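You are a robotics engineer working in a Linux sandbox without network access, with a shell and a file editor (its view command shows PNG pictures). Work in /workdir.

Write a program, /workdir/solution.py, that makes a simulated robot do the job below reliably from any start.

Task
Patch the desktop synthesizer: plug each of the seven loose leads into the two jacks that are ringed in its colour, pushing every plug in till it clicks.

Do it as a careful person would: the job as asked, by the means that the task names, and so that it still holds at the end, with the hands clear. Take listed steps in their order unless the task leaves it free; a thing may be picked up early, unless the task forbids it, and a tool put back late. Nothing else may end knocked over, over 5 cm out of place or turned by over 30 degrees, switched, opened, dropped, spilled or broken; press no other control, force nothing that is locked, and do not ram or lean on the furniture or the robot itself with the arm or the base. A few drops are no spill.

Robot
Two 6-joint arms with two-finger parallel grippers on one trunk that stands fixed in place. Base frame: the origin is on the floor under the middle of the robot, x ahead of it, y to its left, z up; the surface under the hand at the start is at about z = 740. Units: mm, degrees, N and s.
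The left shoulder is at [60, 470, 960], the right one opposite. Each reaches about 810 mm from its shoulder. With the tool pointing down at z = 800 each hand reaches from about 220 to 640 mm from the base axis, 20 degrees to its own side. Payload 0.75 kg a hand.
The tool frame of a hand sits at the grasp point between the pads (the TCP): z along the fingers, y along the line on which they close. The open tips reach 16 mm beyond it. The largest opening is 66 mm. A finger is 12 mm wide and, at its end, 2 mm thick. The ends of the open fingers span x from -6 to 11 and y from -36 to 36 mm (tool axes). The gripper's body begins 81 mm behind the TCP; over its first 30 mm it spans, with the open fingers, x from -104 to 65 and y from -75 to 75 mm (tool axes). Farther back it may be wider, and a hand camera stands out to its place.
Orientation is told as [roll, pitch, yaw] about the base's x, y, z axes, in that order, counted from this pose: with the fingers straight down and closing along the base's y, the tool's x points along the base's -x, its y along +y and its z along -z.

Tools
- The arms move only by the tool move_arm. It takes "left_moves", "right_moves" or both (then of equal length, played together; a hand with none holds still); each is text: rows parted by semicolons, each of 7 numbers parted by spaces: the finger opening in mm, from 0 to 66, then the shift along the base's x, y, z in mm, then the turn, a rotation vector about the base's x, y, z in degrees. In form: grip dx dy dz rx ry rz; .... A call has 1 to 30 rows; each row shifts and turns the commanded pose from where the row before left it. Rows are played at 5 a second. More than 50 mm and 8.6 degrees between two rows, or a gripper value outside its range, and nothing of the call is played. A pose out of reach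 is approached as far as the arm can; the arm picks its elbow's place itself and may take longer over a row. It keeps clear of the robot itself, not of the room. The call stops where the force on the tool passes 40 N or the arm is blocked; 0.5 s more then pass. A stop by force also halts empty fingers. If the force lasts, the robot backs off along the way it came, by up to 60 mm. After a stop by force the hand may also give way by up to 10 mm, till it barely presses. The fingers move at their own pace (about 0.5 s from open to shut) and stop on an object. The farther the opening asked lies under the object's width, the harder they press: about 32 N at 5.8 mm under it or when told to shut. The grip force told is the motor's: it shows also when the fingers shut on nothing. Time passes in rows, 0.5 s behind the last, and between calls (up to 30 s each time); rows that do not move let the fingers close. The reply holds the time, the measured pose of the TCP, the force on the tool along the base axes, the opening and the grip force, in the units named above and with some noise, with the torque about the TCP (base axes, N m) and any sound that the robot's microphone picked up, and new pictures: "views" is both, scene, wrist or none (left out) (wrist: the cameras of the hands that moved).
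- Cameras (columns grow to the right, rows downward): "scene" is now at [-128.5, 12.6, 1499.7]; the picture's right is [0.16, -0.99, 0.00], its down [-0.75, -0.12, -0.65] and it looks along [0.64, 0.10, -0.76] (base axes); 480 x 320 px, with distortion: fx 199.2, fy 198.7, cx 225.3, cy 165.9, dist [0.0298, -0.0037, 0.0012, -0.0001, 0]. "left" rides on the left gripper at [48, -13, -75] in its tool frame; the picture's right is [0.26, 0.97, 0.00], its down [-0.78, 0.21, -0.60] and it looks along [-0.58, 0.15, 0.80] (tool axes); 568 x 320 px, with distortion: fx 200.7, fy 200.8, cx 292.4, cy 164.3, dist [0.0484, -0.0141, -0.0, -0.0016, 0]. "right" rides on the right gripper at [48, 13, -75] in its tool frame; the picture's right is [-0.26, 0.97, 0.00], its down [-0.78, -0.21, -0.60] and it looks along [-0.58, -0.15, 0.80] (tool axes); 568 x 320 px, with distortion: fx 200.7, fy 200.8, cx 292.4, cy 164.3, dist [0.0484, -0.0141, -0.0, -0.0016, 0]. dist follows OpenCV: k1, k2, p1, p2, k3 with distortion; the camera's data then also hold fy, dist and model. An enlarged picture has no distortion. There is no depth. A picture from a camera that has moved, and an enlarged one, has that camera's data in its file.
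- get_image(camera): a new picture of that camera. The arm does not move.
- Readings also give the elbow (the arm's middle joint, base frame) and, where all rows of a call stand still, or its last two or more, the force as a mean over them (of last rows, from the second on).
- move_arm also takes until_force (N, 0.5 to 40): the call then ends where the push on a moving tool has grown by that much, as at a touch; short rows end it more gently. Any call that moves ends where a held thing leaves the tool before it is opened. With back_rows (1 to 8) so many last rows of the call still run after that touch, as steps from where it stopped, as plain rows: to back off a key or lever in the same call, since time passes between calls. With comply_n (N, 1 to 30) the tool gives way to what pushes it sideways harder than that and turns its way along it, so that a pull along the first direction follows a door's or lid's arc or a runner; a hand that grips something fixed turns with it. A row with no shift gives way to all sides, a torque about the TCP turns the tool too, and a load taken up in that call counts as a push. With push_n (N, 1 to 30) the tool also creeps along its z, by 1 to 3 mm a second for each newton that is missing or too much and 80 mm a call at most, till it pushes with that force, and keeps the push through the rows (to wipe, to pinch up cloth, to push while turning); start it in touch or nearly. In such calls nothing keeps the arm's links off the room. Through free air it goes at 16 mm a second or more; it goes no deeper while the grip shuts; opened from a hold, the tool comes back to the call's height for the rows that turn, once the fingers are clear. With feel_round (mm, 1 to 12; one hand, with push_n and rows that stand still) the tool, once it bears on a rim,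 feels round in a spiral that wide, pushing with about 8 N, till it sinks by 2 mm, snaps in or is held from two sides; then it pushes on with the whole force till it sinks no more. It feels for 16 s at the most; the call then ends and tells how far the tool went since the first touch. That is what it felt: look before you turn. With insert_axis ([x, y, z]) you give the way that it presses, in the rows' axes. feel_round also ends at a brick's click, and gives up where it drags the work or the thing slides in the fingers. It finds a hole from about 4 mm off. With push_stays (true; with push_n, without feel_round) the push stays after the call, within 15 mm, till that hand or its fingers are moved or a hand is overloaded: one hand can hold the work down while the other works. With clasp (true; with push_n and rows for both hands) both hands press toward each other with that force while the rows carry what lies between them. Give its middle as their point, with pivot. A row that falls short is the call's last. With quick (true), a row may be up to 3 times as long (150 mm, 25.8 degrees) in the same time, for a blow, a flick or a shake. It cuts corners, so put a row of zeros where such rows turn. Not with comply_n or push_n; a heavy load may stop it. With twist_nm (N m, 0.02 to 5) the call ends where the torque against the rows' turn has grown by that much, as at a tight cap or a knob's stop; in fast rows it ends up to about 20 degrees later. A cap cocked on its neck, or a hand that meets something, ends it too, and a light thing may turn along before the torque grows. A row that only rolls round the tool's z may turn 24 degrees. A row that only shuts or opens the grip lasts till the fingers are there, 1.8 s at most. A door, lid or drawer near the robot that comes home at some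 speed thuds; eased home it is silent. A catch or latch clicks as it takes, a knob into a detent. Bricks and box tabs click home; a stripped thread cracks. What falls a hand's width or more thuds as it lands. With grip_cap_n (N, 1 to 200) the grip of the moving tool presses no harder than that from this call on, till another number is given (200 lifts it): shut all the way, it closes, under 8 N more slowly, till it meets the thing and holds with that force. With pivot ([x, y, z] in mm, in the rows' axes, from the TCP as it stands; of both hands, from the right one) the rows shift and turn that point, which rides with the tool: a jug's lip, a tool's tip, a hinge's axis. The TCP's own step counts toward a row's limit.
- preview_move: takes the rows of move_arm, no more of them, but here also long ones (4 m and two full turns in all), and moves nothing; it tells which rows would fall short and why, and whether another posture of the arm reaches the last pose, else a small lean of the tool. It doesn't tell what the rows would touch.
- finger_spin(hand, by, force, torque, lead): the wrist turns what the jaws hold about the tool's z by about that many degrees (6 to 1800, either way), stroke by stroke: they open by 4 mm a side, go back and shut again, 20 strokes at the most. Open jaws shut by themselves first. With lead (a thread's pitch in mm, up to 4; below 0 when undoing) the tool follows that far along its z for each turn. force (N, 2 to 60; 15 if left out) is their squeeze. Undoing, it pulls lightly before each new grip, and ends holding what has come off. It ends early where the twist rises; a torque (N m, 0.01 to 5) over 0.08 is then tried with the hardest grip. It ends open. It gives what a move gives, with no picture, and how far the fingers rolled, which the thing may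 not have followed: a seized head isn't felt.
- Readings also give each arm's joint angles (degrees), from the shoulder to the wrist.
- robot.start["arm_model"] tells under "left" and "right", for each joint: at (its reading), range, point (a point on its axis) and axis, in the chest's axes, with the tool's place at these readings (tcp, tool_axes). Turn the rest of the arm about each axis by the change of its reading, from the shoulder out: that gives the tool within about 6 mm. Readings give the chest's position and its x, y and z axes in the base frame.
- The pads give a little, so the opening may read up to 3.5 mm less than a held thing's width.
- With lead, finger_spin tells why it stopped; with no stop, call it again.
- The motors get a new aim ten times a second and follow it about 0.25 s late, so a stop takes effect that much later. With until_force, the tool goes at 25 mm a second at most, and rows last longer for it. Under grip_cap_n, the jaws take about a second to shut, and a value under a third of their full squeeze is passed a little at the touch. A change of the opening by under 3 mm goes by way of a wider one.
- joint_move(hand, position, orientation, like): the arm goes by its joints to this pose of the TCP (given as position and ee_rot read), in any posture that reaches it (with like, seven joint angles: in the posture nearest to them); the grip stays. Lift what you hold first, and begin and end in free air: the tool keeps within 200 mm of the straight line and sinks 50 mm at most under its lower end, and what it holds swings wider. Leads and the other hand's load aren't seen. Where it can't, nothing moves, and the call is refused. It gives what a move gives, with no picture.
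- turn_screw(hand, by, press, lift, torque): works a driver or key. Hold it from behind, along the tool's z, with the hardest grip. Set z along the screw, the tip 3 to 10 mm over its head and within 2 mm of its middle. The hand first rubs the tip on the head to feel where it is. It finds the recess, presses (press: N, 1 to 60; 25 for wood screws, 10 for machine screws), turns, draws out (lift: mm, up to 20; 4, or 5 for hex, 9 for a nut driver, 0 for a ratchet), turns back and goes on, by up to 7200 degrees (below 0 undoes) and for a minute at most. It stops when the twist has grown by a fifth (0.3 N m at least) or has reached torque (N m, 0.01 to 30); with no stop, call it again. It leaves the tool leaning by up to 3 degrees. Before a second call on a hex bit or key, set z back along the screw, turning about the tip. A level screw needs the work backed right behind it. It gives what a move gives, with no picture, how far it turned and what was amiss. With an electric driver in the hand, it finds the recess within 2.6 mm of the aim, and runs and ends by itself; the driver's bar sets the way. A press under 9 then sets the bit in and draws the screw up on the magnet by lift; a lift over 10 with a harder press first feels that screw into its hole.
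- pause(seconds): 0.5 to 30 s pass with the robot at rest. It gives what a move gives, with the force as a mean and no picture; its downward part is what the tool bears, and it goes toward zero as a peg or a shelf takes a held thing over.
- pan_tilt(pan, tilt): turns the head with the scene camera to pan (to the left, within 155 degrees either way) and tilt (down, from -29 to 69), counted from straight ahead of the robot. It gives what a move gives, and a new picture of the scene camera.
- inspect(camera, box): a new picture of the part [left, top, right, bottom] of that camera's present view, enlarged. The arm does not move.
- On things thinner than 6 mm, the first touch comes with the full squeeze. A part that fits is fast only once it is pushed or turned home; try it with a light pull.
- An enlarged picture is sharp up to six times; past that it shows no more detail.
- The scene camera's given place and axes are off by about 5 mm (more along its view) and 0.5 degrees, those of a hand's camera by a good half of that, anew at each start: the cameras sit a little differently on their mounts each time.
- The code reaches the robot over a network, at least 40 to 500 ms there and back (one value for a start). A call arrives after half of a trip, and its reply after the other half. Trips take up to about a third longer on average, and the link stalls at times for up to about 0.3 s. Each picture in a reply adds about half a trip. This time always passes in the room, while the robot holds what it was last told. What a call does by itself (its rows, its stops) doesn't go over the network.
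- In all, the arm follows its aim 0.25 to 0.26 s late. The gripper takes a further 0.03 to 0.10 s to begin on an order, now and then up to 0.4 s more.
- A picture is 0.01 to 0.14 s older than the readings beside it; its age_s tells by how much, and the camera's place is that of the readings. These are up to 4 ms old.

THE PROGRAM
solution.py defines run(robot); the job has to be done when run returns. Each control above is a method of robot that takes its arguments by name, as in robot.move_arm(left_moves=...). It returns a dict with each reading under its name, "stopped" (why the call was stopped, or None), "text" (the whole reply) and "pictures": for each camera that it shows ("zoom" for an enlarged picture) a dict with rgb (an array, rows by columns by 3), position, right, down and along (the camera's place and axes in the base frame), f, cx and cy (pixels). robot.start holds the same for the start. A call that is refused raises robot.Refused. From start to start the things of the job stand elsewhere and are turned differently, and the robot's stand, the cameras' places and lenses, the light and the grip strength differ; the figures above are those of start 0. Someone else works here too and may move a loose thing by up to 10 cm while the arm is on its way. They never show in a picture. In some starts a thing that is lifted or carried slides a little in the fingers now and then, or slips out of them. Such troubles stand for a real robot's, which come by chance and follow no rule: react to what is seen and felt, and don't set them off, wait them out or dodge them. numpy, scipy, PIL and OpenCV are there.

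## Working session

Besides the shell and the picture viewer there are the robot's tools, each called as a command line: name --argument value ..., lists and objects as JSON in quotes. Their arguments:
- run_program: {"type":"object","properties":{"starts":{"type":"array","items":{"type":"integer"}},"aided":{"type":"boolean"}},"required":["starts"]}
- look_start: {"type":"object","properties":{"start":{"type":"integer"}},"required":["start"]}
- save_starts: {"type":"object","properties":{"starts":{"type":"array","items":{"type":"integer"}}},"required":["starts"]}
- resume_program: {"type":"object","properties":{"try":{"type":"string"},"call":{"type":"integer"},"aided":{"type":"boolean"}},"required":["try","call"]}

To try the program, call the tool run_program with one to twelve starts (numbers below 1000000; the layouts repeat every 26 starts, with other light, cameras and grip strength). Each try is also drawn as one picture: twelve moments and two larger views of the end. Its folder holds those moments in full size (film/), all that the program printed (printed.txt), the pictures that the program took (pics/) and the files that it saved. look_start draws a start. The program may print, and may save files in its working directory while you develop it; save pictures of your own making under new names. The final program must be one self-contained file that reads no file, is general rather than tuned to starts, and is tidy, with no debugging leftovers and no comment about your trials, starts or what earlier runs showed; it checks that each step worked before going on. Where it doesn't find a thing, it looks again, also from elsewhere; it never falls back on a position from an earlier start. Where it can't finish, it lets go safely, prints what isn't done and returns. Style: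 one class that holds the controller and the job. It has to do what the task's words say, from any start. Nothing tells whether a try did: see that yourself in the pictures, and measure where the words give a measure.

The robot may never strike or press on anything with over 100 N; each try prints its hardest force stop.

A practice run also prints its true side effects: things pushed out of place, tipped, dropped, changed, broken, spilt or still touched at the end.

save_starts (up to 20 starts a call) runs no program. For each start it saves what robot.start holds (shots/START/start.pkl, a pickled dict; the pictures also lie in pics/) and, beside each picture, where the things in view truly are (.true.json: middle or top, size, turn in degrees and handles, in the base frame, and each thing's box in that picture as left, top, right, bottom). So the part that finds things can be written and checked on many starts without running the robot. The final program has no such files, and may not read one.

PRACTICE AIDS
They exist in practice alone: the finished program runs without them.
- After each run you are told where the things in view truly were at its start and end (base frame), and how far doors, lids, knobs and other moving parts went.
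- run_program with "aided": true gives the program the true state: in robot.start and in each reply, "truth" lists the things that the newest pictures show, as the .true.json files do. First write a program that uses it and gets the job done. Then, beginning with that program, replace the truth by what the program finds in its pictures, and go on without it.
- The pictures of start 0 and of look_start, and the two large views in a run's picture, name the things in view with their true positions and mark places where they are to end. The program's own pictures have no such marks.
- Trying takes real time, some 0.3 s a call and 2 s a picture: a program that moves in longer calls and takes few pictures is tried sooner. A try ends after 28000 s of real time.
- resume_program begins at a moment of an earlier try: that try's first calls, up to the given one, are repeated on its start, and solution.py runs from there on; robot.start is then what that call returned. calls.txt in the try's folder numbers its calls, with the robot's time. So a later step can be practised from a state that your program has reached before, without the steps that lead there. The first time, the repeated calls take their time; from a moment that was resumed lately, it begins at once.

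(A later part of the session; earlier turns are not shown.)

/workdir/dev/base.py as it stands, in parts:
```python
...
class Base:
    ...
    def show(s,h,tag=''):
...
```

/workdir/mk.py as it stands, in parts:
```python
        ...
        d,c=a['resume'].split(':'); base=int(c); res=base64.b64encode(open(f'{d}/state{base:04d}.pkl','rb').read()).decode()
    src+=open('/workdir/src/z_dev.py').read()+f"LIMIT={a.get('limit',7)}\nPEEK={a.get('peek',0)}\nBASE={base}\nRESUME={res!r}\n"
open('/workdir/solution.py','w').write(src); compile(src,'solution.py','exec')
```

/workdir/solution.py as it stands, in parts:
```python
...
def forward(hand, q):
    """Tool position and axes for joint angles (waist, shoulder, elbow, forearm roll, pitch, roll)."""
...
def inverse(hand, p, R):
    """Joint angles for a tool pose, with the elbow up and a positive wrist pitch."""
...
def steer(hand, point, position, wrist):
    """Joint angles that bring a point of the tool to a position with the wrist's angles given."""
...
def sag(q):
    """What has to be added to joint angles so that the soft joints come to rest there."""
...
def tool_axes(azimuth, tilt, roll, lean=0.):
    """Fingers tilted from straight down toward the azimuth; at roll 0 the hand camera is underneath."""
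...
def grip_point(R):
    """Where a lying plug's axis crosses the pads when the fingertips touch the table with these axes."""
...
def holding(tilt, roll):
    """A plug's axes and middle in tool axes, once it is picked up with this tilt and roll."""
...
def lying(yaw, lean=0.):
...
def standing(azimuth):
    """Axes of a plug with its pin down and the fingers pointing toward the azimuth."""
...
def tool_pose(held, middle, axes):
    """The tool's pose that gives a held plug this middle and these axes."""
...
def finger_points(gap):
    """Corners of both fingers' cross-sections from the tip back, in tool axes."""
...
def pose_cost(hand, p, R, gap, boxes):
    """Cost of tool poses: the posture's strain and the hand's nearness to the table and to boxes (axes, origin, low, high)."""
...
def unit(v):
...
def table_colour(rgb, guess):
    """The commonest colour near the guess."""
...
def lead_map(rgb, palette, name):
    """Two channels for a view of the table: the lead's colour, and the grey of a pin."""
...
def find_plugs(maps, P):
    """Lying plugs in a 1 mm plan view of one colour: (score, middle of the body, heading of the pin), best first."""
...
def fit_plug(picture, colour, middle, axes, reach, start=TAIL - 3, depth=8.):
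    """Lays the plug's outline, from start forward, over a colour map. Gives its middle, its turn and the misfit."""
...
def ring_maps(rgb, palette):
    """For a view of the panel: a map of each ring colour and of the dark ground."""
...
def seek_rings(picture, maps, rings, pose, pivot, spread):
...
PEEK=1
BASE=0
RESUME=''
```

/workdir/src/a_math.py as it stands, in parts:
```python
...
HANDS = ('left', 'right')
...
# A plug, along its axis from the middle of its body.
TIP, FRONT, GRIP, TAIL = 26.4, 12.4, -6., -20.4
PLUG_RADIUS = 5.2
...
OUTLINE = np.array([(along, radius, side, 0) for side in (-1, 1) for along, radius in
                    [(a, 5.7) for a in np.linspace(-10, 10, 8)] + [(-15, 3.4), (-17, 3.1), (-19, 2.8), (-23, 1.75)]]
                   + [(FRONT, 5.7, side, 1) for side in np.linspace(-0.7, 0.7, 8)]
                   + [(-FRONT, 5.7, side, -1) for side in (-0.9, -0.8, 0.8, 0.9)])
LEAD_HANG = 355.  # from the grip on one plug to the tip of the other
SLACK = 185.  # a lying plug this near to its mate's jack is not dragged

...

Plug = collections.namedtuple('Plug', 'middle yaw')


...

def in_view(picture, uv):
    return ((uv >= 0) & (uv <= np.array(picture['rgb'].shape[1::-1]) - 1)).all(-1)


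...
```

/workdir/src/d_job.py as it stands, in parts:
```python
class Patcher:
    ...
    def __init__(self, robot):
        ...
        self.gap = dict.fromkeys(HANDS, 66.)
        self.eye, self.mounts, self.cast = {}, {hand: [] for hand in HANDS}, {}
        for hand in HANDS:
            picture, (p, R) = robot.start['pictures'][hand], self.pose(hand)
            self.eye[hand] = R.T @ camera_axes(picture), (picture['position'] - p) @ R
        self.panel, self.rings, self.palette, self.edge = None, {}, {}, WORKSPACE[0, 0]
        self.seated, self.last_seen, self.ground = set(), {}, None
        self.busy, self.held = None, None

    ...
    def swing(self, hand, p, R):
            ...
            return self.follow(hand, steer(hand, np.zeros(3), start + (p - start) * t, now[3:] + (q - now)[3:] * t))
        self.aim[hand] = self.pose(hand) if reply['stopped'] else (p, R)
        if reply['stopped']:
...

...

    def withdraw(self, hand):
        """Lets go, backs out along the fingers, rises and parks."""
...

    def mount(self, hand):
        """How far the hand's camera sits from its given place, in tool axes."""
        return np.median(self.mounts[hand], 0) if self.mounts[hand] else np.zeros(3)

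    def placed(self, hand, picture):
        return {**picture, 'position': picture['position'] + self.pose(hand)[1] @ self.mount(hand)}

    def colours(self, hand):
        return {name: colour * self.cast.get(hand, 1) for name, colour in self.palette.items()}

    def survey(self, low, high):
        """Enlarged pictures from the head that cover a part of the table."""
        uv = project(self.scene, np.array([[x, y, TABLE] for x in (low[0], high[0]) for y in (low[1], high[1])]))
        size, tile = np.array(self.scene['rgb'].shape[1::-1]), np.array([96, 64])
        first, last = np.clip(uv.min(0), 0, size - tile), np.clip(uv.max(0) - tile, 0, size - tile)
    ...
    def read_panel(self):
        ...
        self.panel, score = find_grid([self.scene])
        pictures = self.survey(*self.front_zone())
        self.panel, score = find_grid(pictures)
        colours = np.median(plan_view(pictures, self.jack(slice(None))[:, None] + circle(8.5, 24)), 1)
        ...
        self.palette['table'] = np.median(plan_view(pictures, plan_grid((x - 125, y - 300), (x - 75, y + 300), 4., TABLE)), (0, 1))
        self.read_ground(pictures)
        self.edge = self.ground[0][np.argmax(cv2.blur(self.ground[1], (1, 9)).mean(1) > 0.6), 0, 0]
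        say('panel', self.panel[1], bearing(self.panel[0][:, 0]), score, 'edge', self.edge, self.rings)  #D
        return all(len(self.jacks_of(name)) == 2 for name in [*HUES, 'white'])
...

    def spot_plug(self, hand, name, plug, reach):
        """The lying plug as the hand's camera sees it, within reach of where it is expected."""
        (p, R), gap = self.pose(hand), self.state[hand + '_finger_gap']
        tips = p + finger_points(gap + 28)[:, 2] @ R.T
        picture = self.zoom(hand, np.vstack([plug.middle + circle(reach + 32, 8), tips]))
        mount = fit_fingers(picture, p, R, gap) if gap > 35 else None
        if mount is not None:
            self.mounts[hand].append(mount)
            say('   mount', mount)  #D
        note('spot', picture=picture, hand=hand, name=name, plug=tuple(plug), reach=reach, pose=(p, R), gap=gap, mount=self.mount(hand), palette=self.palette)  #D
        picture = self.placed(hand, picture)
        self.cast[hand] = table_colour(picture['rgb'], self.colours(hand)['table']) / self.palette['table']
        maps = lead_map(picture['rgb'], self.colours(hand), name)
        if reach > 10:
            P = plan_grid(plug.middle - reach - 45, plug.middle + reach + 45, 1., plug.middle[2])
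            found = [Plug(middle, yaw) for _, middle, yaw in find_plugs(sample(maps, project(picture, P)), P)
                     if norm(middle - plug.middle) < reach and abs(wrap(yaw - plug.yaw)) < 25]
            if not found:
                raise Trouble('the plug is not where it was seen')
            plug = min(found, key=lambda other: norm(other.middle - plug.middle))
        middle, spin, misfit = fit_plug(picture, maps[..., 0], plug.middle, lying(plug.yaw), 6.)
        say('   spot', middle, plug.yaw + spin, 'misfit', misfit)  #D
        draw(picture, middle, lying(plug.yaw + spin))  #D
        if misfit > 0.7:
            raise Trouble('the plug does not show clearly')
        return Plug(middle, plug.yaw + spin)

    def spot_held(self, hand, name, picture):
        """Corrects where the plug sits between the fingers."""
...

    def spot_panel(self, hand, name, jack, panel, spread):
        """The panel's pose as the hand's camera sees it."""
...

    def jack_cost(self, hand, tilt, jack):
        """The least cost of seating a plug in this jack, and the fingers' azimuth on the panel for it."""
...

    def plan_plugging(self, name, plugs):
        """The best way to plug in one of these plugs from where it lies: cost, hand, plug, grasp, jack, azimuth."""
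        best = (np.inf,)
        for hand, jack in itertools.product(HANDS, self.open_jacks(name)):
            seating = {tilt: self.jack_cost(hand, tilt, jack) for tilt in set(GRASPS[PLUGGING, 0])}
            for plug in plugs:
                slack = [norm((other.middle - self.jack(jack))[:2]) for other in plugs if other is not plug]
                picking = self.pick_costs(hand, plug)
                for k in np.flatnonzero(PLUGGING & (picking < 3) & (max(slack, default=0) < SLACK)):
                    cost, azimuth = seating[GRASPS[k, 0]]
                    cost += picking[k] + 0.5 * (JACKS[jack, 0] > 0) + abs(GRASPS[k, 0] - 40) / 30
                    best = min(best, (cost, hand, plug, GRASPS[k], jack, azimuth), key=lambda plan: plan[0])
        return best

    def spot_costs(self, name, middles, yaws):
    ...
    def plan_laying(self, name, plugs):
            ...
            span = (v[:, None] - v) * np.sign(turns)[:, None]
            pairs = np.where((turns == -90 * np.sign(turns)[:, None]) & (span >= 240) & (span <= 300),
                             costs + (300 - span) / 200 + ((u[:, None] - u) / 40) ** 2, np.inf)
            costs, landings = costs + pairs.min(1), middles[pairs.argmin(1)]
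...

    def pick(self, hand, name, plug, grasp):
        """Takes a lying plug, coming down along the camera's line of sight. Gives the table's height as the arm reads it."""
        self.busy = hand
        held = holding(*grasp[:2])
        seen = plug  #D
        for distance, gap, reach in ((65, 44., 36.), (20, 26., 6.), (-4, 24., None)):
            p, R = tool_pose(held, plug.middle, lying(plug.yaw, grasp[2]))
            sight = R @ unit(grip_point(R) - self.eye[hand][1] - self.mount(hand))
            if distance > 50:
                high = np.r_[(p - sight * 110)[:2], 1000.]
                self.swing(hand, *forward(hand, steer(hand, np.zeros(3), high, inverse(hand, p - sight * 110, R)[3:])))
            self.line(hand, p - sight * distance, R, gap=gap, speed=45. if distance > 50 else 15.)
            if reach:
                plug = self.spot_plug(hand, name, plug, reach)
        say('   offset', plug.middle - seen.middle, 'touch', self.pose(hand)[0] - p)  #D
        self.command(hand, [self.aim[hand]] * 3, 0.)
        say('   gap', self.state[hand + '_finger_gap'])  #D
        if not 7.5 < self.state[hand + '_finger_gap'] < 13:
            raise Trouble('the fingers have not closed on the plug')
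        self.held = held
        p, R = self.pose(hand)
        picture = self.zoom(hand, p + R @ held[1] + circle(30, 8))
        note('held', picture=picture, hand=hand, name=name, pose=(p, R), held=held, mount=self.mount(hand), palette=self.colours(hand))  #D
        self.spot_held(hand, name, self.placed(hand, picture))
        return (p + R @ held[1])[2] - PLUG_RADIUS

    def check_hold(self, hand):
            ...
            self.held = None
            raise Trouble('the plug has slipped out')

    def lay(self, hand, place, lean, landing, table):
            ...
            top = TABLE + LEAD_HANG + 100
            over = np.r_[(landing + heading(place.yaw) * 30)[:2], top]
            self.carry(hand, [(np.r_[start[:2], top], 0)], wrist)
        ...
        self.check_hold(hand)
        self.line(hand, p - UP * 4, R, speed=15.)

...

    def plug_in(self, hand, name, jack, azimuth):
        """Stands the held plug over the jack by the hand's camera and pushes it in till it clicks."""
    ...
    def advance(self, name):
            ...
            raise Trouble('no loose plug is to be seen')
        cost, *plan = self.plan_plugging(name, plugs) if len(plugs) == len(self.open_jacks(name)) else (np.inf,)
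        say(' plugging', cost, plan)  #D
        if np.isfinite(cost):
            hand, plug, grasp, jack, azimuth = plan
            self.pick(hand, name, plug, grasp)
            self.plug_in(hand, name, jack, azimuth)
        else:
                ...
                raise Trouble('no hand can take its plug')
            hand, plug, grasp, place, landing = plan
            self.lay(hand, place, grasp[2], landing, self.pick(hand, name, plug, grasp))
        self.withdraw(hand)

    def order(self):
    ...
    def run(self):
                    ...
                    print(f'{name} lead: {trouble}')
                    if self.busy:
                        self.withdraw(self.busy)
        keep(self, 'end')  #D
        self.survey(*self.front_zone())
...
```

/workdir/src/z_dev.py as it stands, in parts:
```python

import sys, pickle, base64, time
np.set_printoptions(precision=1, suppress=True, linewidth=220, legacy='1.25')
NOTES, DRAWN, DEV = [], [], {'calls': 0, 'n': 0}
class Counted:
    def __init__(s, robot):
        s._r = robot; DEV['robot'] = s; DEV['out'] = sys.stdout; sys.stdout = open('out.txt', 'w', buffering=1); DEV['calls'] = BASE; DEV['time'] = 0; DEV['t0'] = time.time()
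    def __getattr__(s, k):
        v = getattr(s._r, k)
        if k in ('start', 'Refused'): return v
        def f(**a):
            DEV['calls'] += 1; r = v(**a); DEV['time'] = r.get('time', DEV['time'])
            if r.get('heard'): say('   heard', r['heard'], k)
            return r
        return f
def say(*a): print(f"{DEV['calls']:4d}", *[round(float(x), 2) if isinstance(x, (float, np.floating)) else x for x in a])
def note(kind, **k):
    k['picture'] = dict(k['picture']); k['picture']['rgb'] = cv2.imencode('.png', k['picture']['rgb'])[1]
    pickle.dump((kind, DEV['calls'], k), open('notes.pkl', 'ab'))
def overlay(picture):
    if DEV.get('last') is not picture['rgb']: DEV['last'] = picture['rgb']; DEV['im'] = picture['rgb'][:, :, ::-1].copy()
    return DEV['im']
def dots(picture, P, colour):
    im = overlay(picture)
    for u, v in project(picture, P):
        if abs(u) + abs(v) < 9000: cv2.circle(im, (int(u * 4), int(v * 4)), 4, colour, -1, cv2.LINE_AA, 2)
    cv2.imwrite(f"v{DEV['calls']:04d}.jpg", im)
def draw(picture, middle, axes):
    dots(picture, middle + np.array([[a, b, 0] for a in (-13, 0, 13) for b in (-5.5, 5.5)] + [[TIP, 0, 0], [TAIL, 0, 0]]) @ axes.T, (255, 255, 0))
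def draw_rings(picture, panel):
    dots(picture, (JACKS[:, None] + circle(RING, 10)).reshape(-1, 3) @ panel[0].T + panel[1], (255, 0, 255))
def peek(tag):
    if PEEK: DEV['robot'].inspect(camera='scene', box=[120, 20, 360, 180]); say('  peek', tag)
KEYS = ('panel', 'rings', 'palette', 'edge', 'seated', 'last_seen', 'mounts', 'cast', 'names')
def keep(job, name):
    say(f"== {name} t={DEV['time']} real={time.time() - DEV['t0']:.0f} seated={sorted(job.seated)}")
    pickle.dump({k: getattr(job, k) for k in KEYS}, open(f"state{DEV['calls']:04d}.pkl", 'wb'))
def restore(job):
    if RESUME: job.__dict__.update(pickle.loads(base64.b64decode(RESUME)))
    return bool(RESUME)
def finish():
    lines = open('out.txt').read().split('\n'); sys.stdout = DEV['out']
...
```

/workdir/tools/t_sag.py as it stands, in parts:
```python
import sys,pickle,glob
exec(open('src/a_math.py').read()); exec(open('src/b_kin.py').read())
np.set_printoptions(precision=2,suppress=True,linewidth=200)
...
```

View /workdir/start0/pics/000_scene.png

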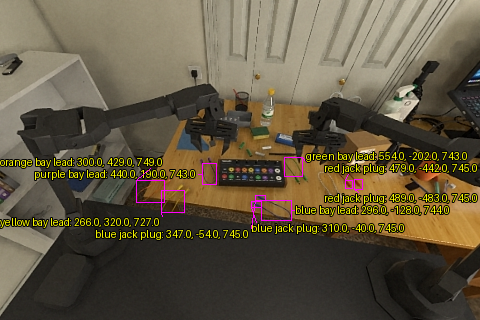

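```bash
cd /workdir && ls runs/018_start0 runs/018_start0/film; python3 tools/cat.py tmp/b.png 3 1 runs/018_start0/v0132.jpg runs/018_start0/v0134.jpg runs/018_start0/v0137.jpg runs/018_start0/v0139.jpg runs/018_start0/v0141.jpg runs/018_start0/v0144.jpg runs/018_start0/v0086.jpg runs/018_start0/v0088.jpg runs/018_start0/v0091.jpg; python3 tools/mosaic.py tmp/m.png 0 3; cat tools/mosaic.py
```

```text
runs/018_start0:
calls.txt
film
film.png
notes.pkl
out.txt
pics
printed.txt
solution.py
state0013.pkl
state0025.pkl
state0036.pkl
state0047.pkl
state0058.pkl
state0069.pkl
state0080.pkl
state0101.pkl
state0114.pkl
state0127.pkl
state0160.pkl
state0187.pkl
state0208.pkl
v0019.jpg
v0021.jpg
v0030.jpg
v0032.jpg
v0041.jpg
v0043.jpg
v0052.jpg
v0054.jpg
v0063.jpg
v0065.jpg
v0074.jpg
v0076.jpg
v0086.jpg
v0088.jpg
v0091.jpg
v0106.jpg
v0108.jpg
v0119.jpg
v0121.jpg
v0132.jpg
v0134.jpg
v0137.jpg
v0139.jpg
v0141.jpg
v0144.jpg
v0146.jpg
v0150.jpg
v0152.jpg
v0156.jpg
v0173.jpg
v0175.jpg
v0178.jpg
v0200.jpg
v0202.jpg

runs/018_start0/film:
00_0s.png
01_16s.png
02_34s.png
03_53s.png
04_71s.png
05_87s.png
06_113s.png
07_136s.png
08_161s.png
09_210s.png
10_260s.png
11_292s.png
import sys,pickle,numpy as np,cv2
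exec(open('dev/kin.py').read()); exec(open('dev/pic.py').read()); exec(open('dev/panel.py').read())
def mosaic(S,res=1.0,z=745):
    xs=np.arange(720,150,-res); ys=np.arange(620,-760,-res)
    X,Y=np.meshgrid(xs,ys,indexing='ij'); P=np.stack([X,Y,0*X+z],-1)
    out=np.zeros(X.shape+(3,),np.uint8)
    for c in [S['scene']]+S['tiles']:
        uv=to_pix(c,(P-c['position'])@camR(c)).astype(np.float32)
        H,W=c['rgb'].shape[:2]; ok=(uv[...,0]>0)&(uv[...,0]<W-1)&(uv[...,1]>0)&(uv[...,1]<H-1)
        im=cv2.remap(c['rgb'],uv[...,0],uv[...,1],cv2.INTER_LINEAR); out[ok]=im[ok]
    return out
if __name__=='__main__':
    ims=[]
    for s in sys.argv[2:]:
        S=pickle.load(open(f'runs/015_start{s}/survey.pkl','rb')); m=mosaic(S)[:,:,::-1].copy()
        cv2.putText(m,s,(5,25),0,0.9,(0,255,255),2); ims.append(m)
    cv2.imwrite(sys.argv[1],np.vstack(ims))
```

View /workdir/tmp/b.png

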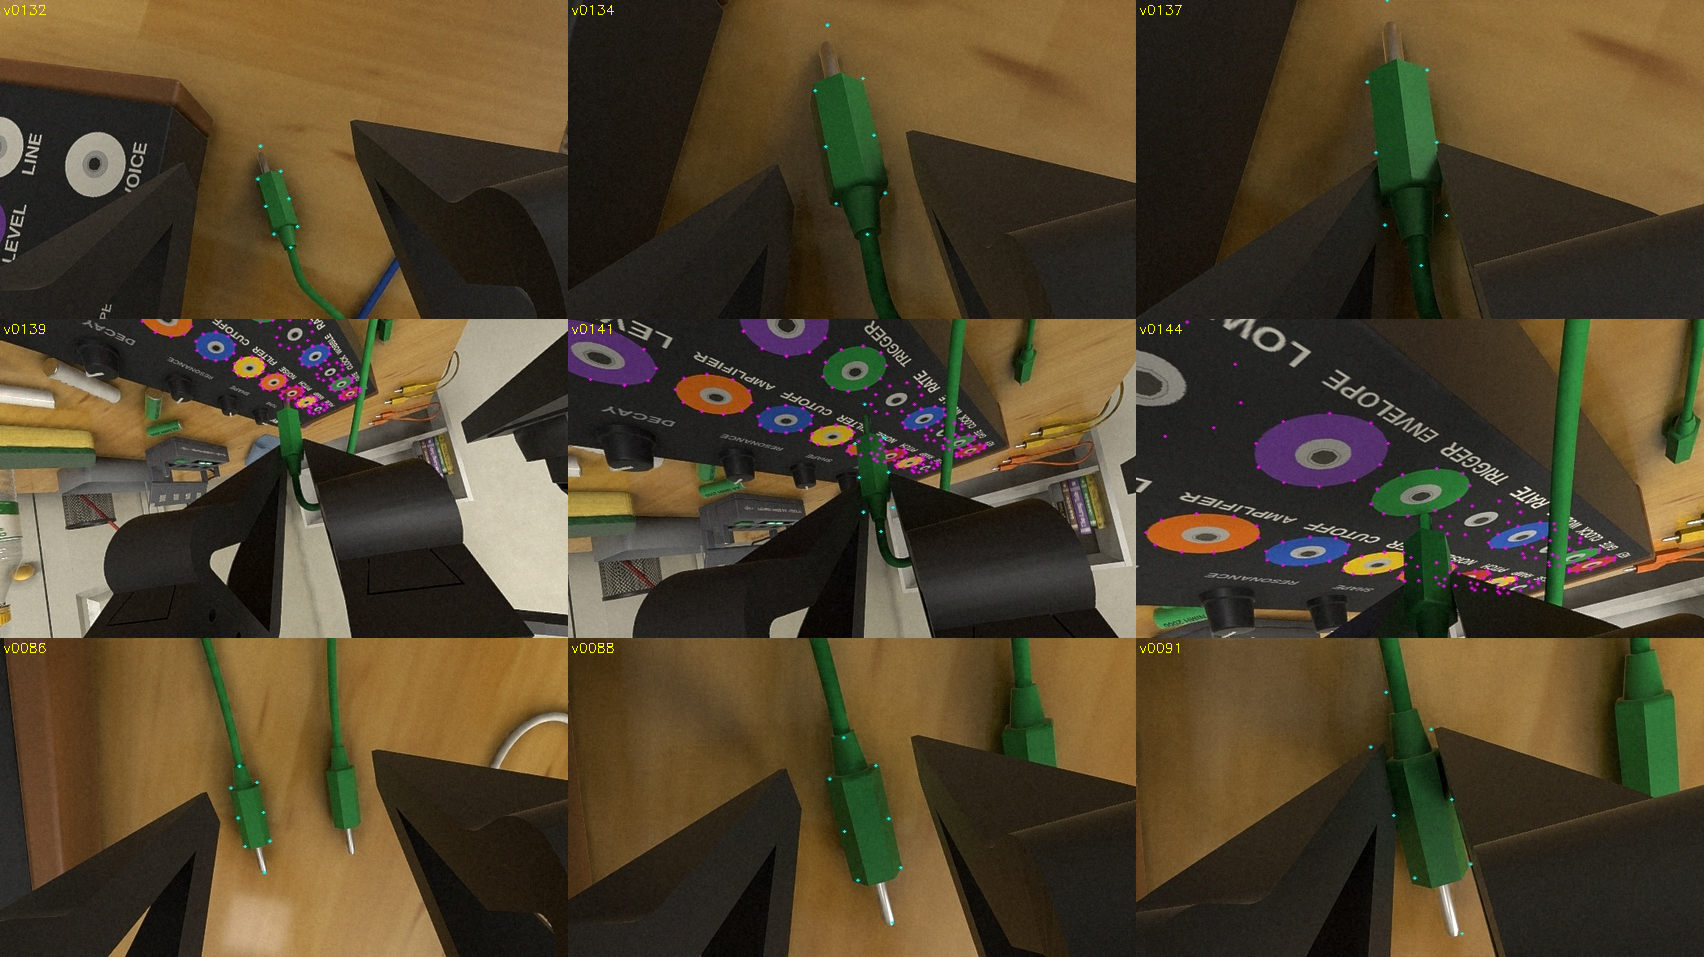

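View /workdir/tmp/m.png

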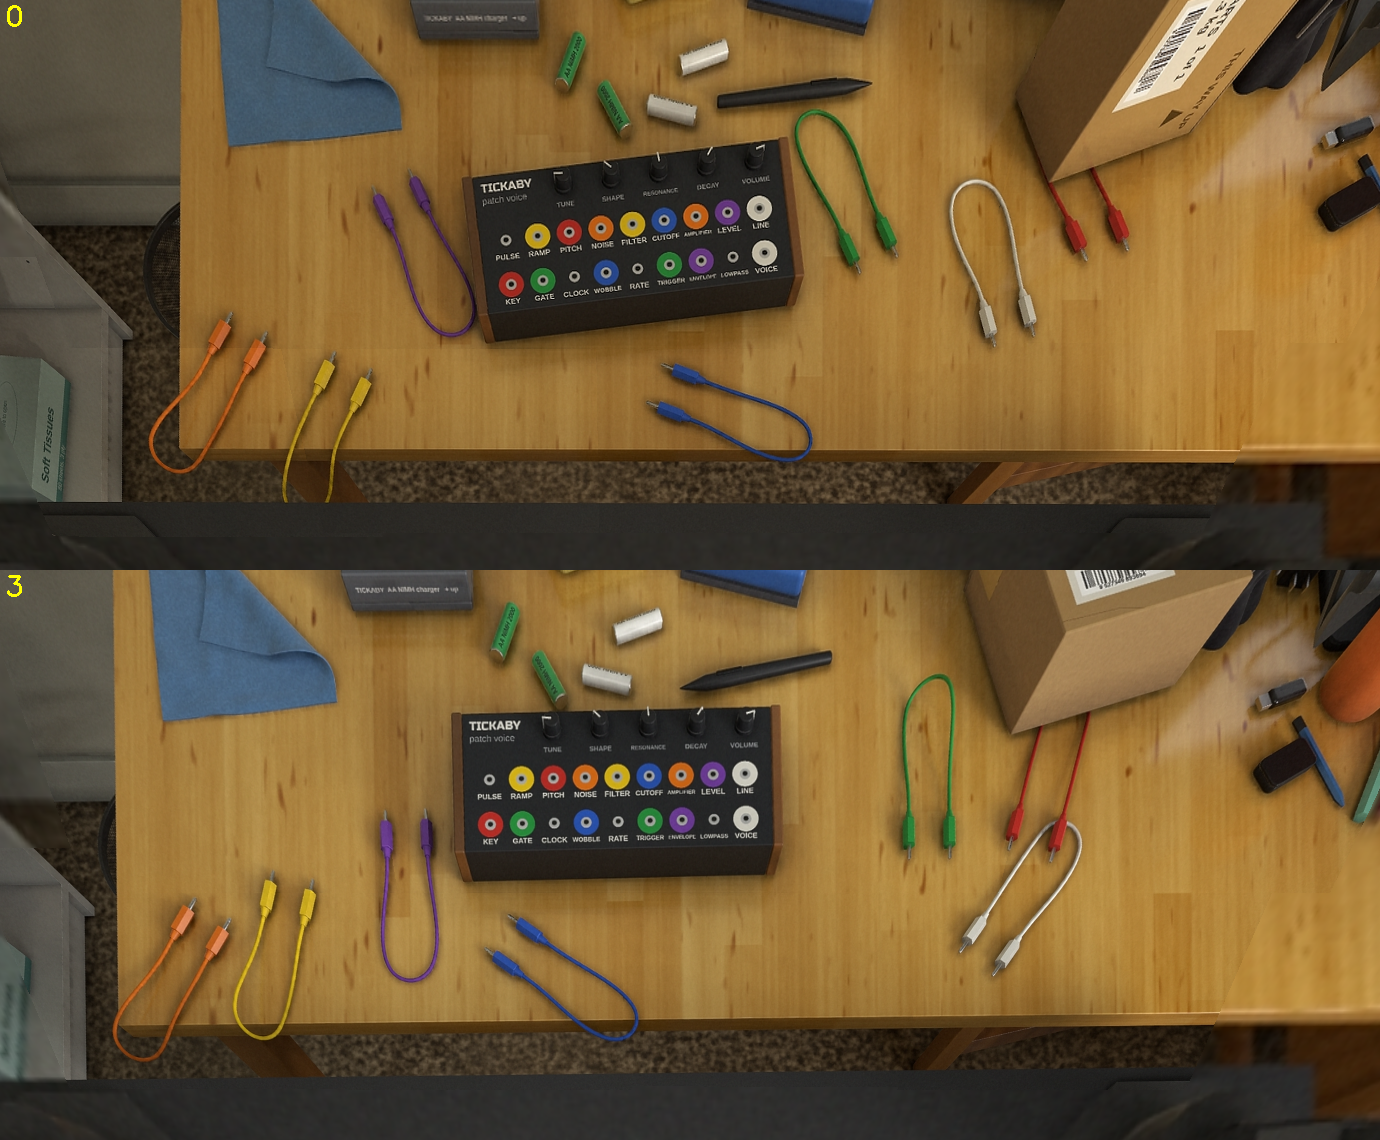

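```bash
cd /workdir && cp -r src tmp/src_v1 && python3 - <<'EOF'
import re
def sub(path, old, new, count=1):
    s=open(path).read()
    assert old in s, (path, old[:60])
    open(path,'w').write(s.replace(old,new,count))
A='src/a_math.py'; D='src/d_job.py'
sub(A,"TIP, FRONT, GRIP, TAIL = 26.4, 12.4, -6., -20.4","TIP, FRONT, GRIP, TAIL = 26., 12., -6., -20.")
s=open(A).read().replace("(a, 5.7)","(a, 5.55)").replace("FRONT, 5.7,","FRONT, 5.55,").replace("SLACK = 185.","SLACK = 215.")
open(A,'w').write(s)

s=open(D).read()
def method(name, text):
    global s
    m=re.search(r'    def %s\(.*?(?=\n    def |\n    # [A-Z][a-z ]*\.\n\n|\n\ndef run)'%name, s, re.S)
    assert m, name
    s=s[:m.start()]+text.strip('\n')+'\n'+s[m.end():]
s=s.replace("self.eye, self.mounts, self.cast = {}, {hand: [] for hand in HANDS}, {}",
 "self.eye, self.cast = {}, {}\n        self.sightings = {hand: np.c_[0.02 * np.eye(3), np.zeros(3)] for hand in HANDS}")
s=s.replace("self.busy, self.held = None, None","self.busy, self.held = [], None")
method('command','''
    def neutral(self, hand):
        """The command under which the hand stays where it is without pushing."""
        q = self.joints(hand)
        return forward(hand, q + sag(q))

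    def command(self, hand, poses, gap=None, **options):
        """Plays commanded poses as rows."""
        self.gap[hand] = self.gap[hand] if gap is None else gap
        rows = []
        for p, R in poses:
            shift, spin = p - self.aim[hand][0], rotvec(R @ self.aim[hand][1].T)
            count = int(max(norm(shift) / 49.9, norm(spin) / 8.55)) + 1
            rows += [' '.join(f'{value:.4f}' for value in (self.gap[hand], *shift / count, *spin / count))] * count
            self.aim[hand] = p, R
        for k in range(0, len(rows), 30):
            reply = self.call('move_arm', **{hand + '_moves': '; '.join(rows[k:k + 30])}, **options)
            if reply['stopped']:
                self.aim[hand] = self.neutral(hand)
                if 'feel_round' not in options:
                    raise Trouble(reply['stopped'])
        return reply
''')
s=s.replace("self.aim[hand] = self.pose(hand) if reply['stopped'] else (p, R)","self.aim[hand] = self.neutral(hand) if reply['stopped'] else (p, R)")
method('grip','''
    def grip(self, hand, gap):
        self.command(hand, [self.neutral(hand)] * 2, gap)
''')
method('withdraw','''
    def withdraw(self):
        """The hands at work let go, back out along the fingers, rise and park."""
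        self.held = None
        while self.busy:
            hand = self.busy[0]
            if self.gap[hand] < 17:
                self.grip(hand, 17.)
            p, R = self.pose(hand)
            if p[2] < 890:
                back = p + unit(UP - R[:, 2]) * 70
                self.line(hand, back, speed=30.)
                q = self.joints(hand)
                self.follow(hand, steer(hand, np.zeros(3), np.linspace(back, [*back[:2], 1000.], 10), np.tile(q[3:], (10, 1))))
            self.park(hand)
            self.busy.pop(0)
''')
method('mount','''
    def mount(self, hand):
        """How far the hand's camera sits from its given place, in tool axes."""
        return np.linalg.solve(self.sightings[hand][:, :3], self.sightings[hand][:, 3])

    def sight_fingers(self, hand, picture):
        """Learns about the camera's mount from where the open fingertips show."""
        p, R = self.pose(hand)
        for finger in finger_points(self.gap[hand]):
            ray = sight_finger(picture, p + finger[:12] @ R.T)
            if ray is not None:
                across = np.eye(3) - np.outer(ray @ R, ray @ R)
                self.sightings[hand] += np.c_[across, across @ (finger[2] - (picture['position'] - p) @ R)]
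''')
method('placed','''
    def placed(self, hand, picture):
        return {**picture, 'position': picture['position'] + self.pose(hand)[1] @ self.mount(hand)}

    def fingers(self, hand, sections):
        """Corners of the fingers' outer sections, the finger on the camera's side first."""
        p, R = self.pose(hand)
        points = finger_points(self.state[hand + '_finger_gap'])[:, :4 * sections]
        return p + points[::-1 if self.eye[hand][1][1] > 0 else 1] @ R.T
''')
s=s.replace("return {name: colour * self.cast.get(hand, 1) for name, colour in self.palette.items()}","return {name: colour * self.cast[hand] for name, colour in self.palette.items()}")
s=s.replace("        self.read_ground(pictures)\n        self.edge","""        for hand in HANDS:
            self.cast[hand] = table_colour(self.robot.start['pictures'][hand]['rgb'], self.palette['table']) / self.palette['table']
        self.read_ground(pictures)
        self.edge""")
method('spot_plug','''
    def spot_plug(self, hand, name, plug, reach):
        """The lying plug as the hand's camera sees it, within reach of where it is expected."""
        p, R = self.pose(hand)
        picture = self.zoom(hand, np.vstack([plug.middle + circle(reach + 32, 8), p + finger_points(self.gap[hand] + 28)[:, 2] @ R.T]))
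        note('spot', picture=picture, hand=hand, name=name, plug=tuple(plug), reach=reach, pose=(p, R), gap=self.gap[hand], mount=self.mount(hand), palette=self.colours(hand))  #D
        self.sight_fingers(hand, picture)
        picture = self.placed(hand, picture)
        self.cast[hand] = table_colour(picture['rgb'], self.colours(hand)['table']) / self.palette['table']
        maps = lead_map(picture['rgb'], self.colours(hand), name)
        if reach > 10:
            P = plan_grid(plug.middle - reach - 45, plug.middle + reach + 45, 1., plug.middle[2])
            found = [Plug(middle, yaw) for _, middle, yaw in find_plugs(sample(maps, project(picture, P)), P)
                     if norm(middle - plug.middle) < reach and abs(wrap(yaw - plug.yaw)) < 30]
            if not found:
                draw(picture, plug.middle, lying(plug.yaw))  #D
                raise Trouble('the plug is not where it was seen')
            plug = min(found, key=lambda other: norm(other.middle - plug.middle))
        view = picture, maps[..., 0], finger_mask(picture, self.fingers(hand, 4))
        axes, middle, (agreement,) = fit_plug([view], lying(plug.yaw), plug.middle, (6, 6, 8, 12, 5))
        say('   spot', middle, bearing(axes[:, 0]), 'pitch', -np.degrees(axes[2, 0]), 'agree', agreement, 'mount', self.mount(hand))  #D
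        draw(picture, middle, axes)  #D
        if agreement < 0.35:
            raise Trouble('the plug does not show clearly')
        return Plug(middle, bearing(axes[:, 0]))
''')
method('spot_held','''
    def spot_held(self, hand, name, pictures, spread):
        """Corrects where the plug sits between the fingers, by pictures from either hand."""
        p, R = self.pose(hand)
        views = [(picture, lead_map(picture['rgb'], self.colours(eye), name)[..., 0],
                  finger_mask(picture, self.fingers(hand, 3)[:1] if eye == hand else self.fingers(hand, 5)))
                 for eye, picture in pictures.items()]
        note('held', **{['picture', 'side'][k]: picture for k, picture in enumerate(pictures.values())}, hand=hand, name=name, pose=(p, R), held=self.held, spread=spread, gap=self.state[hand + '_finger_gap'], palettes=[self.colours(eye) for eye in pictures])  #D
        axes, middle, agreement = fit_plug(views, R @ self.held[0], p + R @ self.held[1], spread)
        say('   held', ((middle - p) @ R - self.held[1]) @ self.held[0], rotvec(self.held[0].T @ R.T @ axes), 'agree', (agreement * 100).round(), 'now', (middle - p) @ R, 'angle', np.degrees(np.arccos(axes[:, 0] @ R[:, 2])))  #D
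        for picture in pictures.values():  #D
            draw(picture, middle, axes)  #D
        if agreement.min() > 0.35:
            self.held = R.T @ axes, (middle - p) @ R
        return agreement.min() > 0.35
''')
method('spot_panel','''
    def spot_panel(self, hand, jack, panel, spread):
        """The panel's pose as the hand's camera sees it, and the picture, which also shows what is over the jack."""
        pivot = self.jack(jack, panel)
        picture = self.zoom(hand, np.vstack([pivot + circle(45 + 2.5 * spread[0], 8), pivot + UP * (62 + spread[0])]))
        picture = self.placed(hand, picture)
        note('panel', picture=picture, hand=hand, jack=jack, panel=panel, spread=spread, palette=self.colours(hand), seated=set(self.seated), rings=self.rings)  #D
        maps = ring_maps(picture['rgb'], self.colours(hand))
        spread = np.repeat(spread, 3)
        panel = seek_rings(picture, maps, self.rings, panel, pivot, spread)
        panel, count = fit_rings(picture, maps, self.rings, panel, pivot, spread)
        say('   panel', hand, self.jack(jack, panel) - pivot, rotvec(panel[0] @ self.panel[0].T), 'count', count)  #D
        draw_rings(picture, panel)  #D
        if count < 40:
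            raise Trouble('the rings do not show clearly')
        return panel, picture
''')
method('jack_cost','''
    def jack_costs(self, hand, held, jack):
        """Costs of seating a plug in this jack, for each azimuth of the fingers on the panel."""
        p, R = tool_pose(held, self.jack(jack) + UP * FRONT, self.panel[0] @ standing(AZIMUTHS))
        q = inverse(hand, p, R)
        lever = np.cross(R[:, :, 2], UP)[:, None] @ (turn(2, q[:, 0]) @ turn(1, q[:, 1] + q[:, 2]))[:, :, 2:]
        return pose_cost(hand, p, R, 14., self.obstacles()) + 2 * lever.ravel() ** 2

    def vantage(self, hand, jack, azimuth):
        """A pose from which the hand's camera sees a jack across the azimuth of the other hand's fingers."""
        across, tilt = np.array(list(itertools.product(np.arange(65, 126, 10), np.arange(25, 61, 5))), float).T
        azimuths = azimuth - across * np.sign(SHOULDER[hand][1])
        R = self.panel[0] @ tool_axes(azimuths, tilt, 0.)
        eye = self.eye[hand][1]
        p = self.jack(jack) + UP * 30 - R @ (eye + 250 * unit([25, 0, 16] - eye))
        costs = pose_cost(hand, p, R, 66., self.obstacles()) + ((across - 95) / 25) ** 2 + ((tilt - 45) / 15) ** 2
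        k = (costs + ramp(abs(azimuths), 70, 130) ** 2 * 3).argmin()
        say('   vantage', across[k], tilt[k], costs[k])  #D
        return p[k], R[k]
''')
method('plan_plugging','''
    def plan_plugging(self, name, plugs):
        """The best way to plug in one of these plugs from where it lies: cost, hand, plug, grasp, jack."""
        best = (np.inf,)
        for hand, jack in itertools.product(HANDS, self.open_jacks(name)):
            seating = {tilt: self.jack_costs(hand, holding(tilt, 180.), jack).min() for tilt in set(GRASPS[PLUGGING, 0])}
            for plug in plugs:
                slack = [norm((other.middle - self.jack(jack))[:2]) for other in plugs if other is not plug]
                picking = self.pick_costs(hand, plug)
                for k in np.flatnonzero(PLUGGING & (picking < 3) & (max(slack, default=0) < SLACK)):
                    cost = seating[GRASPS[k, 0]] + picking[k] + 0.5 * (JACKS[jack, 0] > 0) + abs(GRASPS[k, 0] - 40) / 30
                    best = min(best, (cost, hand, plug, GRASPS[k], jack), key=lambda plan: plan[0])
        return best
''')
s=s.replace("(span >= 240) & (span <= 300),\n                             costs + (300 - span) / 200 +","(span >= 300) & (span <= 330),\n                             costs + (330 - span) / 200 +")
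method('pick','''
    def pick(self, hand, name, plug, grasp):
        """Takes a lying plug, coming down along the camera's line of sight. Gives the table's height as the arm reads it."""
        self.busy = [hand]
        held = holding(*grasp[:2])
        seen = plug  #D
        for distance, gap, reach in ((65, 44., 36.), (20, 26., 6.), (-2, 19., None)):
            p, R = tool_pose(held, plug.middle, lying(plug.yaw, grasp[2]))
            sight = R @ unit(grip_point(R) - self.eye[hand][1] - self.mount(hand))
            if distance > 50:
                high = np.r_[(p - sight * 110)[:2], 1000.]
                self.swing(hand, *forward(hand, steer(hand, np.zeros(3), high, inverse(hand, p - sight * 110, R)[3:])))
            self.line(hand, p - sight * distance, R, gap=gap, speed=45. if distance > 50 else 15.)
            if reach:
                plug = self.spot_plug(hand, name, plug, reach)
        say('   offset', plug.middle - seen.middle, 'touch', self.pose(hand)[0] - p, self.state[hand + '_ft_force'])  #D
        p, R = self.neutral(hand)
        self.command(hand, [(p - UP * 2, R)] * 3, 0.)
        say('   gap', self.state[hand + '_finger_gap'])  #D
        self.held = held
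        self.check_hold(hand)
        p, R = self.pose(hand)
        self.spot_held(hand, name, {hand: self.placed(hand, self.zoom(hand, p + R @ held[1] + circle(32, 8)))}, (5, 2, 5, 8, 2))
        return (p + R @ held[1])[2] - PLUG_RADIUS
''')
s=s.replace("raise Trouble('the plug has slipped out')","raise Trouble('the fingers do not hold the plug')")
s=s.replace("over = np.r_[(landing + heading(place.yaw) * 30)[:2], top]","over = np.r_[(landing - heading(place.yaw) * 15)[:2], top]")
s=s.replace("self.line(hand, p - UP * 4, R, speed=15.)","self.line(hand, p - UP * 2, R, speed=15.)")
method('plug_in','''
    def plug_in(self, hand, name, jack):
        """Stands the held plug over the jack, watched by both hands' cameras, and pushes it in till it clicks."""
        def hover(height, back=0.):
            offset = panels[hand][0] @ (UP * (height + TIP) - heading(azimuth) * back)
            return tool_pose(self.held, self.jack(jack, panels[hand]) + offset, panels[hand][0] @ standing(azimuth))

        def measure():
            pictures = {}
            for eye in (hand, watcher):
                panels[eye], picture = self.spot_panel(eye, jack, panels[eye], (2.5, 0.8))
                pictures[eye] = reframed(picture, panels[eye], panels[hand])
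            return self.spot_held(hand, name, pictures, (4, 2, 5, 12, 2))

        watcher = HANDS[hand == 'left']
        panels = dict.fromkeys(HANDS, self.panel)
        azimuth = AZIMUTHS[self.jack_costs(hand, self.held, jack).argmin()]
        (p, R), (now, axes) = hover(45, 50), self.pose(hand)
        start, goal = now + axes @ self.held[1], p + R @ self.held[1]
        lifted = start + (goal - start) * [0.15, 0.15, 1]
        self.carry(hand, [(start + UP * 30, 0), (lifted, 0.1), (goal, 1)], inverse(hand, p, R)[3:], speed=35.)
        self.check_hold(hand)
        panels[hand] = self.spot_panel(hand, jack, self.panel, (10., 2.5))[0]
        self.line(hand, *hover(38), speed=25.)
        self.busy.append(watcher)
        self.gap[watcher] = 66.
        self.swing(watcher, *self.vantage(watcher, jack, azimuth))
        self.grip(watcher, 66.)
        panels[watcher] = self.spot_panel(watcher, jack, self.panel, (16., 2.5))[0]
        for attempt in range(3):
            for height in (16, 5, 5, 5):
                self.line(hand, *hover(height), speed=12.)
                self.check_hold(hand)
                seen = measure()
                off, slant = self.tip(hand, jack, panels[hand]), self.slant(hand, panels[hand])
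                say('   tip', off, 'slant', slant, 'azimuth', azimuth)  #D
                if seen and height < 10 and norm(off[:2]) < 2 and slant < 3.5:
                    break
                azimuth = AZIMUTHS[(self.jack_costs(hand, self.held, jack) + abs(AZIMUTHS - azimuth) / 20).argmin()]
            reply = self.command(hand, [self.aim[hand]] * 2, push_n=12, feel_round=5, insert_axis=(-panels[hand][0][:, 2]).tolist())
            say('   felt', reply['stopped'], reply.get(f'the {hand} tool went since the first touch'), self.tip(hand, jack, panels[hand]), self.joints(hand))  #D
            self.check_hold(hand)
            measure()  #D
            say('   end', self.tip(hand, jack, panels[hand]), self.slant(hand, panels[hand]))  #D
            if 'snap' in str(reply.get('heard')):
                self.seated.add(jack)
                return
            self.aim[hand] = self.neutral(hand)
            p, R = self.pose(hand)
            self.line(hand, p + UP * 25, speed=12.)
            self.swing(hand, *self.neutral(hand))
        raise Trouble('the plug has not clicked in')
''')
s=s.replace('''    def plug_in(self''','''    def slant(self, hand, panel):
        """The held plug's angle from the jacks' axis."""
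        return np.degrees(np.arccos(-self.pose(hand)[1] @ self.held[0][:, 0] @ panel[0][:, 2]))

    def plug_in(self''')
s=s.replace("hand, plug, grasp, jack, azimuth = plan","hand, plug, grasp, jack = plan").replace("self.plug_in(hand, name, jack, azimuth)","self.plug_in(hand, name, jack)")
s=s.replace("        self.withdraw(hand)\n","        self.withdraw()\n").replace("                    if self.busy:\n                        self.withdraw(self.busy)\n","                    self.withdraw()\n")
s=s.replace("        self.read_ground(pictures)\n        if name in","        self.read_ground(pictures)\n        plan(pictures, *zones[0])  #D\n        if name in")
s=s.replace("        self.survey(*self.front_zone())\n","        plan(self.survey(*self.front_zone()), *self.front_zone())  #D\n")
s=s.replace("cost, *plan =","cost, *steps =").replace("cost, plan)","cost, steps)").replace("jack = plan\n","jack = steps\n").replace("landing = plan\n","landing = steps\n")
s=s.replace("plan(pictures, *zones","draw_plan(pictures, *zones").replace("        plan(self.survey","        draw_plan(self.survey")
open(D,'w').write(s)
sub(A,"\nPlug = collections","AZIMUTHS = np.arange(-100, 101, 5.)  # of the fingers over the panel\n\nPlug = collections")
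sub(A,"def in_view(",'''def reframed(picture, old, new):
    """A picture with its camera moved along as a thing goes from one pose to another."""
    R = new[0] @ old[0].T
    return {**picture, **{key: R @ picture[key] for key in ('right', 'down', 'along')},
            'position': R @ (picture['position'] - old[1]) + new[1]}


def in_view(''')
open('src/z_dev.py','w').write('''

import sys, pickle, base64, time
np.set_printoptions(precision=1, suppress=True, linewidth=220, legacy='1.25')
DEV = {'calls': 0, 'n': 0, 'ims': {}}
class Counted:
    def __init__(s, robot):
        s._r = robot; DEV['robot'] = s; DEV['out'] = sys.stdout; sys.stdout = open('out.txt', 'w', buffering=1); DEV['calls'] = BASE; DEV['time'] = 0; DEV['t0'] = time.time()
    def __getattr__(s, k):
        v = getattr(s._r, k)
        if k in ('start', 'Refused'): return v
        def f(**a):
            DEV['calls'] += 1; r = v(**a); DEV['time'] = r.get('time', DEV['time'])
            if r.get('heard'): say('   heard', r['heard'], k)
            for p in (r.get('pictures') or {}).values(): p['call'] = DEV['calls']
            return r
        return f
def say(*a): print(f"{DEV['calls']:4d}", *[round(float(x), 2) if isinstance(x, (float, np.floating)) else x for x in a])
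def note(kind, **k):
    for key in ('picture', 'side'):
        if key in k: k[key] = dict(k[key]); k[key]['rgb'] = cv2.imencode('.jpg', k[key]['rgb'], [cv2.IMWRITE_JPEG_QUALITY, 97, cv2.IMWRITE_JPEG_SAMPLING_FACTOR, cv2.IMWRITE_JPEG_SAMPLING_FACTOR_444])[1]
    pickle.dump((kind, DEV['calls'], k), open('notes.pkl', 'ab'))
def dots(picture, P, colour):
    im = DEV['ims'].setdefault(picture['call'], picture['rgb'][:, :, ::-1].copy())
    for old in list(DEV['ims'])[:-4]: del DEV['ims'][old]
    for u, v in project(picture, P):
        if abs(u) + abs(v) < 9000: cv2.circle(im, (int(u * 4), int(v * 4)), 4, colour, -1, cv2.LINE_AA, 2)
    cv2.imwrite(f"v{picture['call']:04d}.jpg", im)
def draw(picture, middle, axes):
    dots(picture, np.vstack([plug_rim(picture['position'], middle[None], axes[None, :, 0], np.zeros(1), 0)[0][0], middle + TIP * axes[:, 0]]), (255, 255, 0))
def draw_rings(picture, panel):
    dots(picture, (JACKS[:, None] + circle(RING, 8)).reshape(-1, 3) @ panel[0].T + panel[1], (255, 0, 255))
def draw_plan(pictures, low, high):
    cv2.imwrite(f"s{DEV['calls']:04d}.jpg", plan_view(pictures, plan_grid(low, high + 90 * np.array([1, 0]), 1., TABLE + 5))[::-1, ::-1, ::-1])
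def peek(tag):
    if PEEK: cv2.imwrite(f"p{DEV['calls'] + 1:04d}.jpg", DEV['robot'].inspect(camera='scene', box=[120, 20, 360, 180])['pictures']['zoom']['rgb'][:, :, ::-1]); say('  peek', tag)
KEYS = ('panel', 'rings', 'palette', 'edge', 'seated', 'last_seen', 'sightings', 'cast', 'names')
def keep(job, name):
    say(f"== {name} t={DEV['time']} real={time.time() - DEV['t0']:.0f} seated={sorted(job.seated)}")
    pickle.dump({k: getattr(job, k) for k in KEYS}, open(f"state{DEV['calls']:04d}.pkl", 'wb'))
def restore(job):
    if RESUME: job.__dict__.update(pickle.loads(base64.b64decode(RESUME)))
    return bool(RESUME)
def finish():
    lines = open('out.txt').read().split('\\n'); sys.stdout = DEV['out']
    print('\\n'.join([l[:110] for l in lines if l and not l[:4].strip().isdigit()] + [l for l in lines if '== end' in l]))
''')
EOF
./mk.py limit=1 && python3 -m pyflakes solution.py 2>/dev/null | head; sed -n '/def advance/,$p' src/d_job.py | head -70
```

```text
    def advance(self, name):
        """Does the next step for a lead: plugs in one end, or lays the lead where that can be done."""
        plugs = self.find_lead(name)
        if not plugs:
            raise Trouble('no loose plug is to be seen')
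        cost, *steps = self.plan_plugging(name, plugs) if len(plugs) == len(self.open_jacks(name)) else (np.inf,)
        say(' plugging', cost, steps)  #D
        if np.isfinite(cost):
            hand, plug, grasp, jack = steps
            self.pick(hand, name, plug, grasp)
            self.plug_in(hand, name, jack)
        else:
            cost, *steps = self.plan_laying(name, plugs)
            say(' laying', cost, steps)  #D
            if not np.isfinite(cost):
                raise Trouble('no hand can take its plug')
            hand, plug, grasp, place, landing = steps
            self.lay(hand, place, grasp[2], landing, self.pick(hand, name, plug, grasp))
        self.withdraw()

    def order(self):
        """The leads in the order of work: what lies before the synthesizer, then from the front row to the back."""
        found = self.loose_plugs(self.survey(*WORKSPACE), *WORKSPACE, [*HUES, 'white'])
        self.last_seen = {name: np.mean([plug.middle for plug in plugs], 0) for name, plugs in found.items() if plugs}
        aside = {name: abs(self.last_seen.get(name, self.panel[1])[1] - self.panel[1][1]) > 150 for name in found}
        return sorted(found, key=lambda name: (aside[name], JACKS[self.jacks_of(name), 0].sum(), JACKS[self.jacks_of(name), 1].sum()))

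    def run(self):
        for hand in HANDS:
            self.park(hand)
        self.scene = self.call('pan_tilt', pan=0, tilt=52)['pictures']['scene']
        if not restore(self):  #D
            self.read_panel()
            self.names = self.order()
        for name in self.names[:LIMIT]:
            for _ in range(6):
                if not self.open_jacks(name):
                    break
                keep(self, name)  #D
                try:
                    self.advance(name)
                except Trouble as trouble:
                    print(f'{name} lead: {trouble}')
                    self.withdraw()
        keep(self, 'end')  #D
        draw_plan(self.survey(*self.front_zone()), *self.front_zone())  #D


def run(robot):
    robot = Counted(robot)  #D
    Patcher(robot).run()
    finish()  #D
```

run_program --starts '[0]'

```text
start 0: the program ran to its end; ended at 140 s after 112 calls; force stops 0; side effects: none; picture: runs/019_start0/film.png
truly, at the start (base frame, mm): red jack plug middle [489.0, -483.0, 745.0], turned -162.0 degrees; red jack plug middle [479.0, -442.0, 745.0], turned -123.0 degrees; yellow bay lead middle [266.0, 320.0, 727.0]; yellow jack plug middle [347.0, 301.0, 745.0], turned -32.0 degrees; yellow jack plug middle [330.0, 264.0, 745.0], turned 157.0 degrees; green bay lead middle [554.0, -202.0, 743.0]; green jack plug middle [482.0, -256.0, 745.0], turned -172.0 degrees; green jack plug middle [466.0, -219.0, 745.0], turned -166.0 degrees; blue bay lead middle [296.0, -128.0, 744.0]; blue jack plug middle [310.0, -40.0, 745.0], turned 30.0 degrees; blue jack plug middle [347.0, -54.0, 745.0], turned 44.0 degrees; purple bay lead middle [440.0, 190.0, 743.0]; purple jack plug middle [510.0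, 245.0, 745.0], turned 2.0 degrees; purple jack plug middle [527.0, 209.0, 745.0], turned 14.0 degrees; orange bay lead middle [300.0, 429.0, 749.0]; orange jack plug middle [386.0, 405.0, 745.0], turned -62.0 degrees
truly, at the end (base frame, mm): red bay lead middle [565.0, -430.0, 743.0]; red jack plug middle [489.0, -483.0, 745.0], turned -162.0 degrees; red jack plug middle [479.0, -442.0, 745.0], turned -123.0 degrees; yellow bay lead middle [266.0, 320.0, 727.0]; yellow jack plug middle [347.0, 301.0, 745.0], turned -32.0 degrees; yellow jack plug middle [330.0, 264.0, 745.0], turned 157.0 degrees; green bay lead middle [554.0, -202.0, 743.0]; green jack plug middle [482.0, -256.0, 745.0], turned -172.0 degrees; green jack plug middle [466.0, -219.0, 745.0], turned -166.0 degrees; blue bay lead middle [472.0, -15.0, 816.0]; blue jack plug middle [467.0, -33.0, 792.0], turned -1.0 degrees; blue jack plug middle [418.0, 21.0, 792.0], turned 66.0 degrees; purple bay lead middle [440.0, 190.0, 743.0]; purple jack plug middle [510.0, 245.0, 745.0], turned 2.0 degrees; purple jack plug middle [527.0, 209.0, 745.0], turned 14.0 degrees; orange bay lead middle [300.0, 429.0, 749.0]
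[ WARN:0@21.401] global loadsave.cpp:1063 imwrite_ Unsupported depth image for selected encoder is fallbacked to CV_8U.
 110 == end t=139.8 real=391 seated=[3, 14]
```

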